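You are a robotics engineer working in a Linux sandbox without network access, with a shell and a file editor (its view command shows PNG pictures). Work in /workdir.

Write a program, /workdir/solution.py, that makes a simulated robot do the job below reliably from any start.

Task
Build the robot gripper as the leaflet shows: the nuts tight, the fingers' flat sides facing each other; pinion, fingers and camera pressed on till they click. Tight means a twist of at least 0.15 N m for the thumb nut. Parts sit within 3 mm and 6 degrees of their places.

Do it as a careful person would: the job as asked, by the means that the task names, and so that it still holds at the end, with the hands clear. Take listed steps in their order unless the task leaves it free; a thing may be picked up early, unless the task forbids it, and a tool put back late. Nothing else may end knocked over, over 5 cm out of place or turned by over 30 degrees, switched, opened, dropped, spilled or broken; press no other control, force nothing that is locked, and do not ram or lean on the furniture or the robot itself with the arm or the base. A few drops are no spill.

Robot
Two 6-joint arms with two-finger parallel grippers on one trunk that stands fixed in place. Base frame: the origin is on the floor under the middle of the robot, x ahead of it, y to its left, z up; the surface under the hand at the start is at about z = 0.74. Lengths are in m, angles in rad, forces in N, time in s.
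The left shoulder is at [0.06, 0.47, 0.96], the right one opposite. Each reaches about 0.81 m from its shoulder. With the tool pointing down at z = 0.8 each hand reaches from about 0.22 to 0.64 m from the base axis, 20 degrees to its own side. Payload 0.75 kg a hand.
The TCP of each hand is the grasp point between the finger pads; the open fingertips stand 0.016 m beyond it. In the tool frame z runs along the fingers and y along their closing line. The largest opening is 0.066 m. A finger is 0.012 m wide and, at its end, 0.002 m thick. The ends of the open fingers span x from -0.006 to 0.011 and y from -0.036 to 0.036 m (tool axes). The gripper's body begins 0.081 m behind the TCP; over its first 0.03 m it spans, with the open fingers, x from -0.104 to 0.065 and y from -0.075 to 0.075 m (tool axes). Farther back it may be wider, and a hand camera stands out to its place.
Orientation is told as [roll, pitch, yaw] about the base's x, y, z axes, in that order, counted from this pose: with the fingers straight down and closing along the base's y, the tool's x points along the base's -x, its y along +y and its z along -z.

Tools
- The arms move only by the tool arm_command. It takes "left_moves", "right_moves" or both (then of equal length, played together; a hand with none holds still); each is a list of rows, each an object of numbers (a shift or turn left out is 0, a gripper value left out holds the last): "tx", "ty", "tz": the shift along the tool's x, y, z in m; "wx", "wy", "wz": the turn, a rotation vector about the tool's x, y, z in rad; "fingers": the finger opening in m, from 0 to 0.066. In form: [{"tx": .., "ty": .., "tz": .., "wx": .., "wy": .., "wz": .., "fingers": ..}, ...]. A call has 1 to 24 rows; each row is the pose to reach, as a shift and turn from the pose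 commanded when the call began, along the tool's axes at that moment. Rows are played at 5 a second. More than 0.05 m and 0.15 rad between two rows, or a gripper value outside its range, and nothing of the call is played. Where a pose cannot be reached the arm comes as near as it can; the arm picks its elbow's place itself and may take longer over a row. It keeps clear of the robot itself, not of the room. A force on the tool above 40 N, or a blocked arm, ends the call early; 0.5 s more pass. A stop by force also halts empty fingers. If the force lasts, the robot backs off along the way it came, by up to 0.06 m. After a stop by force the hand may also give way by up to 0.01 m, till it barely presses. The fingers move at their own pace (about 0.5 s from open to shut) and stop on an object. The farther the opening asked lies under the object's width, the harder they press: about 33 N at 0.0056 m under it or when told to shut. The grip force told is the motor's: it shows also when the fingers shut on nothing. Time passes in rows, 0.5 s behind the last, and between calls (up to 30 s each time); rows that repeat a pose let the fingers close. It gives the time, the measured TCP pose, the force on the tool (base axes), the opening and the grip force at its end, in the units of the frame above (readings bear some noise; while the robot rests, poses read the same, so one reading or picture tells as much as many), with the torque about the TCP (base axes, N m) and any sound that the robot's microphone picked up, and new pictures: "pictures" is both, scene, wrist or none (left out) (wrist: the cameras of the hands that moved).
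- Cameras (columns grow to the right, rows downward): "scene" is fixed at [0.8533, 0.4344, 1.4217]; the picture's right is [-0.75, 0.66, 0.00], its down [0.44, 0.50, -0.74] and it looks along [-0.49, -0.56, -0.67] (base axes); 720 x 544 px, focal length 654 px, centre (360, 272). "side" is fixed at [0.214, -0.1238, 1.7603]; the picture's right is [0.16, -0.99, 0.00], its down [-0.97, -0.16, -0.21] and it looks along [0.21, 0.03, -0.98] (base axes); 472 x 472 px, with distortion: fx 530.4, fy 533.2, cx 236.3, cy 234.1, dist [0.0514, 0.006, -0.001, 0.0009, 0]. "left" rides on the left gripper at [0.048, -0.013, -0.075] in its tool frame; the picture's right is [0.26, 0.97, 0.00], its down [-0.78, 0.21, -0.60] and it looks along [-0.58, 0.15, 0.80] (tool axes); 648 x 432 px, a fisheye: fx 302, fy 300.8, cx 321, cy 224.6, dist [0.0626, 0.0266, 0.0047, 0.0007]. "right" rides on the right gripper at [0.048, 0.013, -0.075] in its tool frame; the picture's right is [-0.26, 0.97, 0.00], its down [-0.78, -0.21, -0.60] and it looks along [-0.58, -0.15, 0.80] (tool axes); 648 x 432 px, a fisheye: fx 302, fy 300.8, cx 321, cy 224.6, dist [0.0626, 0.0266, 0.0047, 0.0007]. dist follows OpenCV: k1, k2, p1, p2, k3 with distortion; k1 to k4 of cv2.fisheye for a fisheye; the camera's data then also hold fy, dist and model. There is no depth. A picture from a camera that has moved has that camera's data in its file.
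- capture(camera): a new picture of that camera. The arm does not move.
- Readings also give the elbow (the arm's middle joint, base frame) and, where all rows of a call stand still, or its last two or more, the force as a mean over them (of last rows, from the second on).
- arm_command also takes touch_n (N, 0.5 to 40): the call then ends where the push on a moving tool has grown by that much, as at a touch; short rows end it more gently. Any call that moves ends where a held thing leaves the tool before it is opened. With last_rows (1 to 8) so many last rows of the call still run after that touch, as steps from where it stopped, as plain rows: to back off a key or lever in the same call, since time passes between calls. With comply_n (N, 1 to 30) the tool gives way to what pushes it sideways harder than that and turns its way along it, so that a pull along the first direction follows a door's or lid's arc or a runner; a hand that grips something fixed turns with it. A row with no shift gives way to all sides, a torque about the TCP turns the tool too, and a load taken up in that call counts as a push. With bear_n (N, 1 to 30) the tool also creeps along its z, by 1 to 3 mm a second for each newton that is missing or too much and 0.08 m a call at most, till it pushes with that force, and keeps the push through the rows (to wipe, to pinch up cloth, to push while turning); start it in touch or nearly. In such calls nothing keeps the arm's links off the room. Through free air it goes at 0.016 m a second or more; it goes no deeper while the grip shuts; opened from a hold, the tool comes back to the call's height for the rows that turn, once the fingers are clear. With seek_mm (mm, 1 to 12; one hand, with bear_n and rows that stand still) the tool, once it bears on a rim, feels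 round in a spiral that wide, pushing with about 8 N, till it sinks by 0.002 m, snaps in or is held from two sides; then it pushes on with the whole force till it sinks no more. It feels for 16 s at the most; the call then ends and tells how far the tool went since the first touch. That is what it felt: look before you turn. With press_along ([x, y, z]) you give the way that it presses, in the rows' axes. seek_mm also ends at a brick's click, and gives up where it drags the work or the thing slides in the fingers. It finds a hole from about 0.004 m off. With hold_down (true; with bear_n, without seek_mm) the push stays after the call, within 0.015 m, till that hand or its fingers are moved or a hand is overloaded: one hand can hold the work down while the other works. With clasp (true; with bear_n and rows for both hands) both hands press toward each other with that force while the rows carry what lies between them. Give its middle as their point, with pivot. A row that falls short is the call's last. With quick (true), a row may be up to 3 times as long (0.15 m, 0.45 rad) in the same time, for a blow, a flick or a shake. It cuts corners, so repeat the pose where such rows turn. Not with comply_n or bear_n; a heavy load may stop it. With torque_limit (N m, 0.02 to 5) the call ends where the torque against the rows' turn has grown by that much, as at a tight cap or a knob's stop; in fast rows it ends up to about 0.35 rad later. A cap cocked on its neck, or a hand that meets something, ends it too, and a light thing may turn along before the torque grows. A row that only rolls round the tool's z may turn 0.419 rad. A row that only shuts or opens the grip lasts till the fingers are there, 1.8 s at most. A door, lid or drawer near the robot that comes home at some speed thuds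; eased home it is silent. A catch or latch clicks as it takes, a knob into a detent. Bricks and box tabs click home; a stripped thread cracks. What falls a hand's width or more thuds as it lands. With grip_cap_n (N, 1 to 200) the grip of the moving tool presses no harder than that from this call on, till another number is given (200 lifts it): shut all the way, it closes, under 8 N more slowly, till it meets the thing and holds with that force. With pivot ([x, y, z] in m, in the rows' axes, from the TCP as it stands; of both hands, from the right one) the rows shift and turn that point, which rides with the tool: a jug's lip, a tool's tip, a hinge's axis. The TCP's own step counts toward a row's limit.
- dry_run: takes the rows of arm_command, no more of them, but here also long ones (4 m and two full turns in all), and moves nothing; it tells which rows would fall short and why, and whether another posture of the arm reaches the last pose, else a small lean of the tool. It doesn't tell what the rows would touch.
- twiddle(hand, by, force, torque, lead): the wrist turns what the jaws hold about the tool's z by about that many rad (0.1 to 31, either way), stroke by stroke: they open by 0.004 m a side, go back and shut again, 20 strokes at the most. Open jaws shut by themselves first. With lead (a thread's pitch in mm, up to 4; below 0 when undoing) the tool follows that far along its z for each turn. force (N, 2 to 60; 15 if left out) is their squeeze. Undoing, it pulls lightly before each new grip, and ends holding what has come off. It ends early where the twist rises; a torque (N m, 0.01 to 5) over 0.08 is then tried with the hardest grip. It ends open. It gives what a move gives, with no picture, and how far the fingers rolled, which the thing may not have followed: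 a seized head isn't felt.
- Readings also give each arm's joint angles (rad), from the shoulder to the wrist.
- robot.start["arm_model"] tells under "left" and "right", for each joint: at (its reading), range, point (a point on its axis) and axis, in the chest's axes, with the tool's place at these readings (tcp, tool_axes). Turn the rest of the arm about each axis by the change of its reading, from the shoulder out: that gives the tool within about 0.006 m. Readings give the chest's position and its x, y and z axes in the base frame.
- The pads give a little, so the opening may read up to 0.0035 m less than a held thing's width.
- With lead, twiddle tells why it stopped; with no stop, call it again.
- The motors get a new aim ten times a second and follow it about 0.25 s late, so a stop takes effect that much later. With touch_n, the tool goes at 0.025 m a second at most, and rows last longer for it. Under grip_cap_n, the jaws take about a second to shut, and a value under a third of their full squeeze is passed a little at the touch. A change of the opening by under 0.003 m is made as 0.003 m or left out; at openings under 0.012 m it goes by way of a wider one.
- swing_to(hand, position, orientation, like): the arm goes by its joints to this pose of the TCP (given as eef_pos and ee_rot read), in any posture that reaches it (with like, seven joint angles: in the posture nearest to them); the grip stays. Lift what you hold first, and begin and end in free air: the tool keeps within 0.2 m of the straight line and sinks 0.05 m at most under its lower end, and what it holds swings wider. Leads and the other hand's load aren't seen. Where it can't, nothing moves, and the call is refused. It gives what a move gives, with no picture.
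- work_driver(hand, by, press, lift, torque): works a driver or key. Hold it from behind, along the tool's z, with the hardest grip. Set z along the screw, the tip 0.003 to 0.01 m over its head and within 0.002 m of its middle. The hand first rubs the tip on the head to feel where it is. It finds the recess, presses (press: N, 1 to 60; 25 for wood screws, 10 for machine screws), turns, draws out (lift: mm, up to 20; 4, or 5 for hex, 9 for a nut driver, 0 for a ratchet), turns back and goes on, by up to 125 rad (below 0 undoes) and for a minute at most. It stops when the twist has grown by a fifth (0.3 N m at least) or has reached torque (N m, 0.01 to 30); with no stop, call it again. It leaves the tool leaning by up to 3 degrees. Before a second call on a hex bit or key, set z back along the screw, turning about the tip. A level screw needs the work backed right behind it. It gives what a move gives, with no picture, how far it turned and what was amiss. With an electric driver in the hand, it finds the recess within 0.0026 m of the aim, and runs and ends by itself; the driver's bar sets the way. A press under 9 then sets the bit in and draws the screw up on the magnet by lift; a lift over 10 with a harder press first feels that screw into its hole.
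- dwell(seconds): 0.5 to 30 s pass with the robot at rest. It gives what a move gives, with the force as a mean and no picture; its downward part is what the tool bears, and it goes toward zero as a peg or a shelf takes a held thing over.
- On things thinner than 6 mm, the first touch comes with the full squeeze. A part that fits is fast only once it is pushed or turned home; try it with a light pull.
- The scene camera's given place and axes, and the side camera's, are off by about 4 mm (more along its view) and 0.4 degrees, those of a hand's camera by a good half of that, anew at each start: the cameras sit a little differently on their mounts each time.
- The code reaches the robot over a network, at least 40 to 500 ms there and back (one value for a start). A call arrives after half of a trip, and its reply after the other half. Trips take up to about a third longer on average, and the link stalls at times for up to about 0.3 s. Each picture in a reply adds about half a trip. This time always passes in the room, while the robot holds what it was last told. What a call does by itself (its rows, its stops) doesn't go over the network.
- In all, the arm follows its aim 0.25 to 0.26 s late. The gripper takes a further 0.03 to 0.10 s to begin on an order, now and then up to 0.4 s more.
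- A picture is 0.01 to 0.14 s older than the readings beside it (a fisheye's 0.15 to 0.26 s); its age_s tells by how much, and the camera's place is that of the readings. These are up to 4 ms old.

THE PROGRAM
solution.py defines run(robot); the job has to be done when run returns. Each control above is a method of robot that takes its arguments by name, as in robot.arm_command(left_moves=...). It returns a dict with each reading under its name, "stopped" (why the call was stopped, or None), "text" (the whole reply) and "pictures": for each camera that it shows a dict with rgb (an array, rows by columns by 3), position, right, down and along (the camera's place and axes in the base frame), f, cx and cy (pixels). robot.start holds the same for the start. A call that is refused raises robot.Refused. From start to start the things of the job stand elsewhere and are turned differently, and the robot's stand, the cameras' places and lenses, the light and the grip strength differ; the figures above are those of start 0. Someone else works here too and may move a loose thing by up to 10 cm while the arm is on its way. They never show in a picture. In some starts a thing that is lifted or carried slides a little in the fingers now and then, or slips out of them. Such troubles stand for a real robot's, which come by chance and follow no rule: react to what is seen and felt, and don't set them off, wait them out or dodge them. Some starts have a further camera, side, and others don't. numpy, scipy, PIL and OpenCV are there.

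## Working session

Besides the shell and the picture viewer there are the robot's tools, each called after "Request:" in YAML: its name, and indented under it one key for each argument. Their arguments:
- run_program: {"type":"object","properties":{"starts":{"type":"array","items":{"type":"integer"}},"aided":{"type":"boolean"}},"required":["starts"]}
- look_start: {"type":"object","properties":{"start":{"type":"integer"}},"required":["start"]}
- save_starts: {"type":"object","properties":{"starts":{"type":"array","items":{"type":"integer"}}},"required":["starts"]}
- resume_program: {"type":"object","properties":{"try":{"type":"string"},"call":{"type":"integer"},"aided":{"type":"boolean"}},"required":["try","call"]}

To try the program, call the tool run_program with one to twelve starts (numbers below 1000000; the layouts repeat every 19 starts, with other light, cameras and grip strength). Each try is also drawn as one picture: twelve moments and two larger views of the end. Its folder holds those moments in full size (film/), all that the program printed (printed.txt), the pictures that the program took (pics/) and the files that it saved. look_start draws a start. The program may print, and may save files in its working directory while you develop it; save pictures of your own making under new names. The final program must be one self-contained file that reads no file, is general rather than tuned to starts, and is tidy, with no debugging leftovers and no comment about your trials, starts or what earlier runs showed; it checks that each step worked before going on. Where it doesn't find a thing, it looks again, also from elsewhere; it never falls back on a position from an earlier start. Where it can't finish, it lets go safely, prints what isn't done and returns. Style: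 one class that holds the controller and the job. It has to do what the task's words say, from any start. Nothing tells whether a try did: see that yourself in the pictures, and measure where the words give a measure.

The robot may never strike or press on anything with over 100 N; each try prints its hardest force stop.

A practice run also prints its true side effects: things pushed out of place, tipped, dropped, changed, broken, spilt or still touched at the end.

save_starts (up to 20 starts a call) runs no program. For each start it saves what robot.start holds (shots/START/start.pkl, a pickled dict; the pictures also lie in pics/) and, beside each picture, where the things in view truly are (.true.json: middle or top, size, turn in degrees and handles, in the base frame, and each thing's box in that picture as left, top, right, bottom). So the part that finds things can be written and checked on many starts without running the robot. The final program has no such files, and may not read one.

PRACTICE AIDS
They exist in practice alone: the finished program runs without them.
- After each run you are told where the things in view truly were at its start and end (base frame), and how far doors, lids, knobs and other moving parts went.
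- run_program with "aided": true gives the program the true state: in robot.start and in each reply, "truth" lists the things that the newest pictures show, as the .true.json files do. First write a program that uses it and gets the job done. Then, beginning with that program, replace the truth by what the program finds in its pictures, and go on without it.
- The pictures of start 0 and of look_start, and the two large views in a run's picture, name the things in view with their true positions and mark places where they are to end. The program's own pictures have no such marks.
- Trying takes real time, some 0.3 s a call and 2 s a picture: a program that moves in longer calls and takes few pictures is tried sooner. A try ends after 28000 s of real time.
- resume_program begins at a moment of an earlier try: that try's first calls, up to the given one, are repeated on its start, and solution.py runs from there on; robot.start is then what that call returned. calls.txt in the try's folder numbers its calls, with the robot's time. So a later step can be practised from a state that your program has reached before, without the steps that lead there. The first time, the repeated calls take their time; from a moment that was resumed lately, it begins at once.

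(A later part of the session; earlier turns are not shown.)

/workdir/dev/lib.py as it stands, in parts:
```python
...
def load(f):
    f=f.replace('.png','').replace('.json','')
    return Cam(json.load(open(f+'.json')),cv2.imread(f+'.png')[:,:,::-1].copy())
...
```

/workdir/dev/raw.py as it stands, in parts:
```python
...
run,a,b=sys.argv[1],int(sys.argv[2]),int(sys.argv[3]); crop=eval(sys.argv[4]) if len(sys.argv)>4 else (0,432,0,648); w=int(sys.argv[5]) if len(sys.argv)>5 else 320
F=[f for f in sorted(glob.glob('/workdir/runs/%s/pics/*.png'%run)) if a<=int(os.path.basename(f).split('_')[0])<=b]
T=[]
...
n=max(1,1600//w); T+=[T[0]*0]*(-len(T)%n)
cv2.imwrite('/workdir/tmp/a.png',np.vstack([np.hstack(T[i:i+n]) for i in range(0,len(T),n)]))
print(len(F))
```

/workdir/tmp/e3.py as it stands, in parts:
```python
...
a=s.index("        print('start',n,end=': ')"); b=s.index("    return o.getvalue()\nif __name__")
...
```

View /workdir/runs/051_start160/film.png

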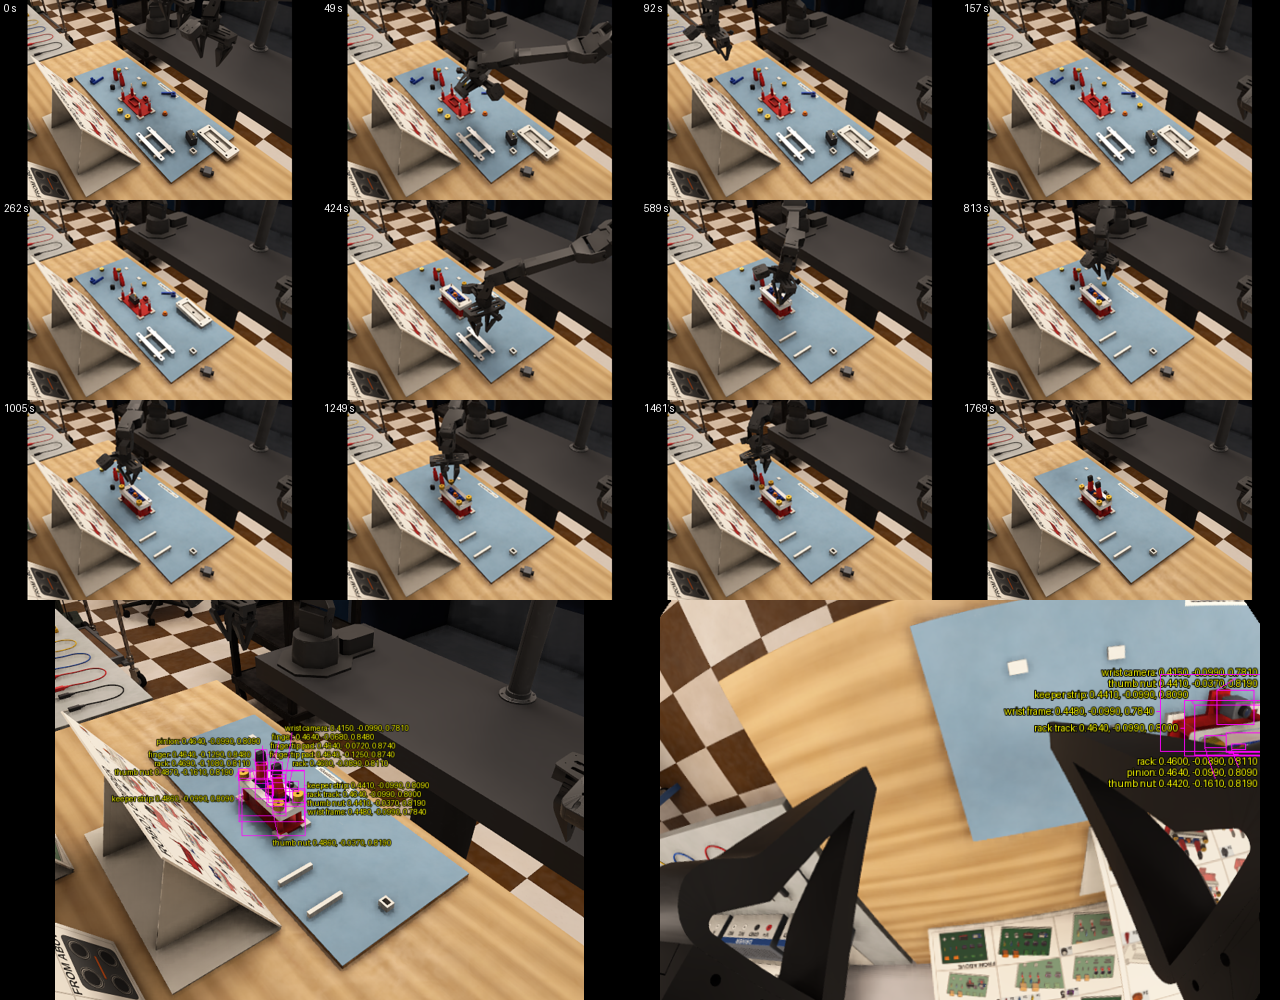

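```bash
cd /workdir && cmp solution.py tmp/final_050.py && cmp solution.py runs/051_start160/solution.py && echo same; cat runs/051_*/printed.txt | wc -c; python - <<'EOF'
import glob,os,json,numpy as np
for run in sorted(glob.glob('runs/051_*')):
    F=sorted(glob.glob(run+'/pics/*_left.json')+glob.glob(run+'/pics/*_right.json'),key=lambda f:int(os.path.basename(f).split('_')[0]))
    N=[int(os.path.basename(f).split('_')[0]) for f in F]; P=np.array([json.load(open(f))['position'] for f in F])
    high=P[:,2]>0.955; far=np.r_[True,np.linalg.norm(np.diff(P,axis=0),axis=1)>0.05]; ok=high&far
    spans=[]; i=0
    while i<len(F):
        j=i
        while j<len(F) and ok[j]: j+=1
        if j-i>=6 and N[i]>55: spans.append((N[i],N[j-1]))
        i=max(j,i+1)
    print(run[-8:],len(F),'later searches at pictures',spans)
EOF
```

```text
same
0
start128 219 later searches at pictures []
start146 212 later searches at pictures []
start147 196 later searches at pictures [(56, 75)]
start150 203 later searches at pictures []
start151 177 later searches at pictures []
start153 200 later searches at pictures []
start154 227 later searches at pictures [(116, 130)]
start156 191 later searches at pictures []
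start157 197 later searches at pictures []
start160 214 later searches at pictures []
start167 210 later searches at pictures [(212, 225), (544, 550)]
```

```bash
cd /workdir && python - <<'EOF'
import glob,os,cv2,numpy as np
def row(run,a,b,n=8):
    F=[f for f in sorted(glob.glob('runs/%s/pics/*.png'%run)) if a<=int(os.path.basename(f).split('_')[0])<=b][-n:]
    T=[]
    for f in F:
        im=cv2.resize(cv2.imread(f),(240,160)); cv2.putText(im,run[-3:]+':'+os.path.basename(f)[:-4],(2,12),0,0.45,(0,0,255),1); T.append(im)
    return np.hstack(T+[T[0]*0]*(n-len(T)))
film=cv2.imread('runs/051_start128/film.png')[:600]
film=np.pad(film,((0,0),(0,1920-film.shape[1]),(0,0)))
cv2.imwrite('tmp/a.png',np.vstack([row('051_start147',40,60),row('051_start154',90,119),row('051_start167',185,214),row('051_start167',520,546),film]))
EOF
```

```text
(no output)
```

View /workdir/tmp/a.png

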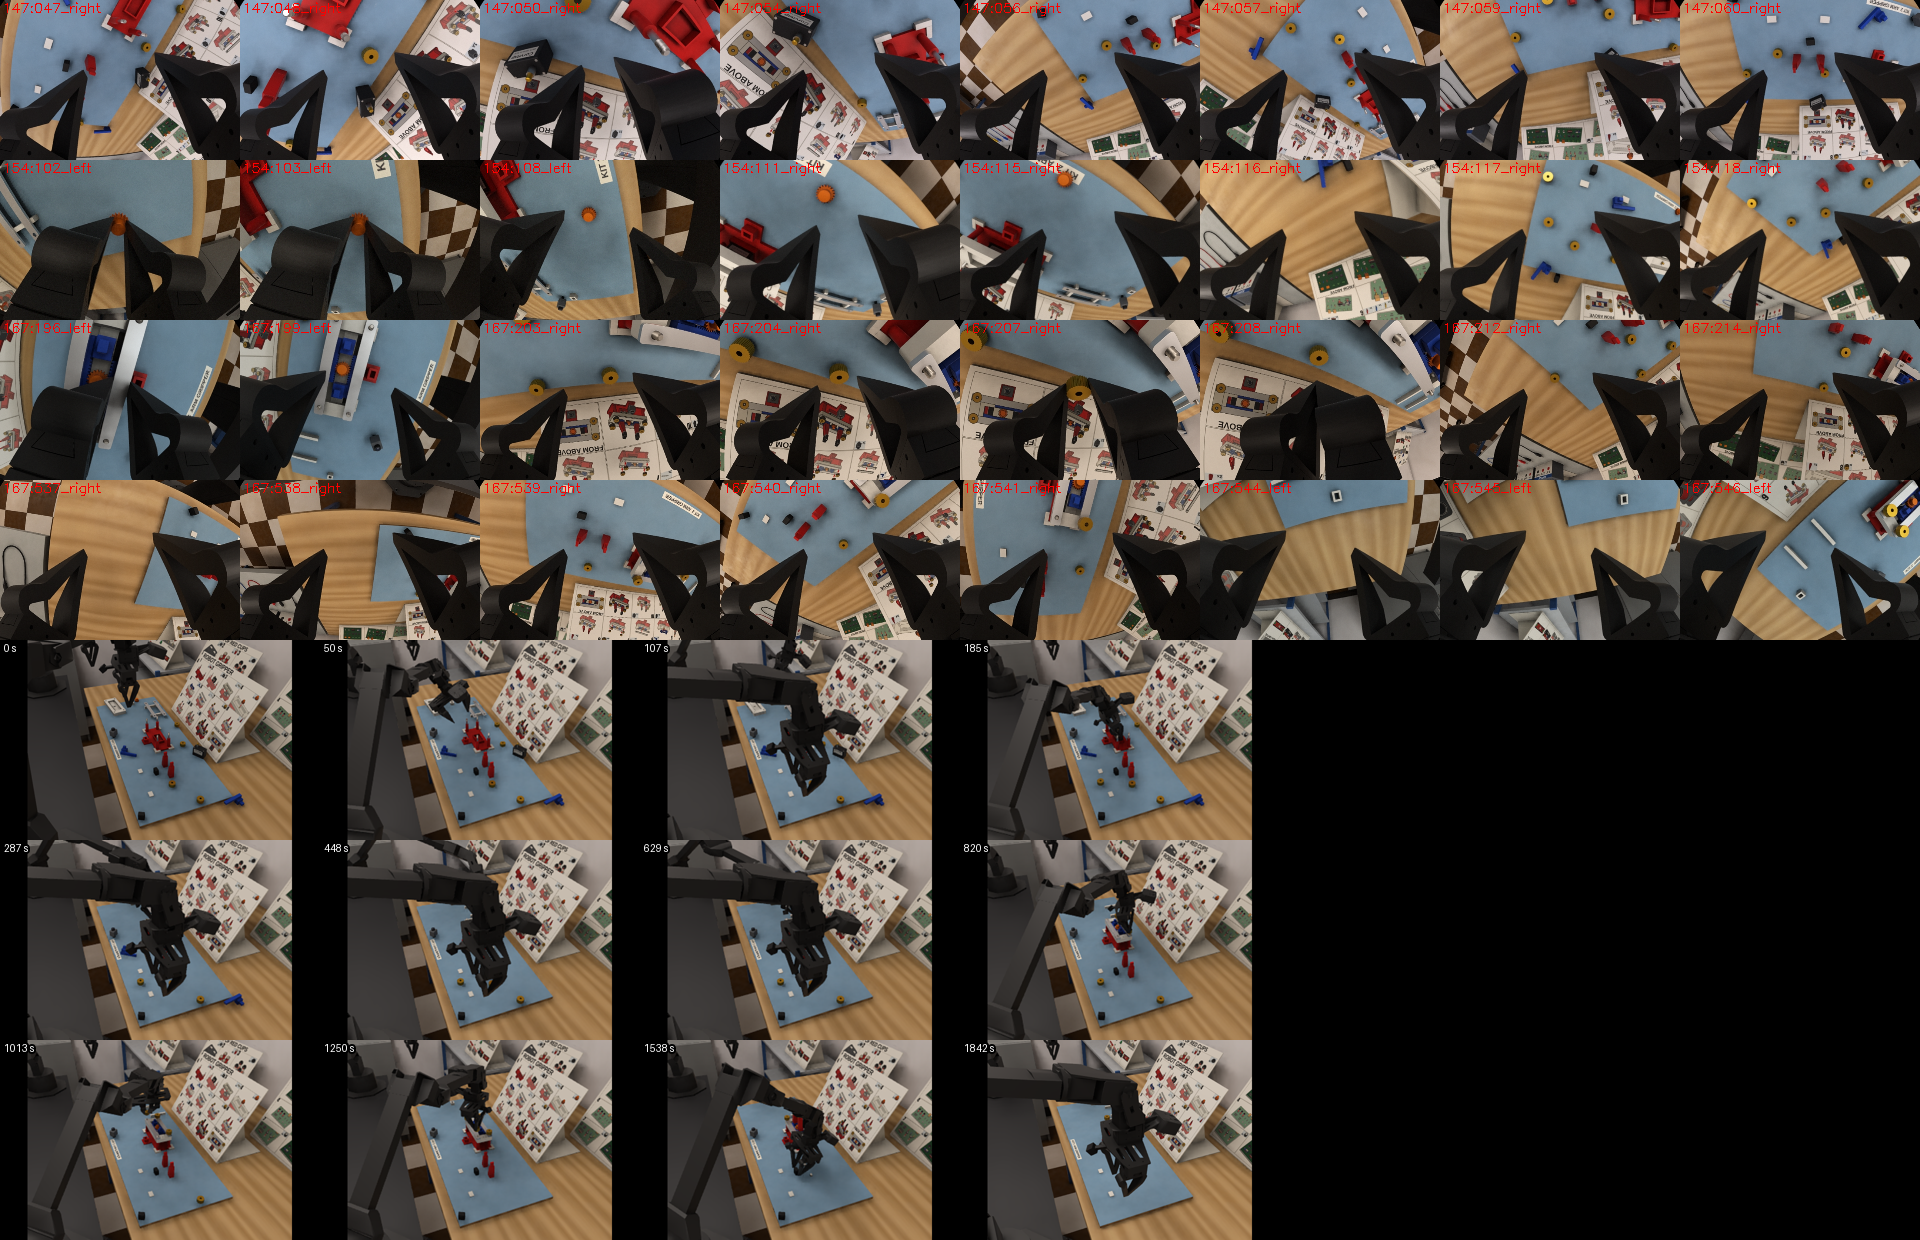

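```bash
cd /workdir && python -c "import ast;t=ast.parse(open('solution.py').read());print([n.name for n in t.body if isinstance(n,ast.ClassDef)],[ast.unparse(n) for n in t.body if isinstance(n,(ast.Import,ast.ImportFrom))])"; grep -nE "print\(|[^_.a-z]open\(|imread|imwrite|truth|trial|TODO|debug" solution.py; tail -5 solution.py; cmp solution.py tmp/final_050.py && echo unchanged
```

```text
['GripperBuilder'] ['import itertools', 'from types import SimpleNamespace as Rec', 'import cv2', 'import numpy as np', 'from scipy.optimize import least_squares', 'from scipy.spatial import ConvexHull', 'from scipy.spatial.transform import Rotation']
2385:            print(f'Not done: {left} ({self.trouble}).')
        self.persist(self.withdraw)


def run(robot):
    GripperBuilder(robot).run()
unchanged
```

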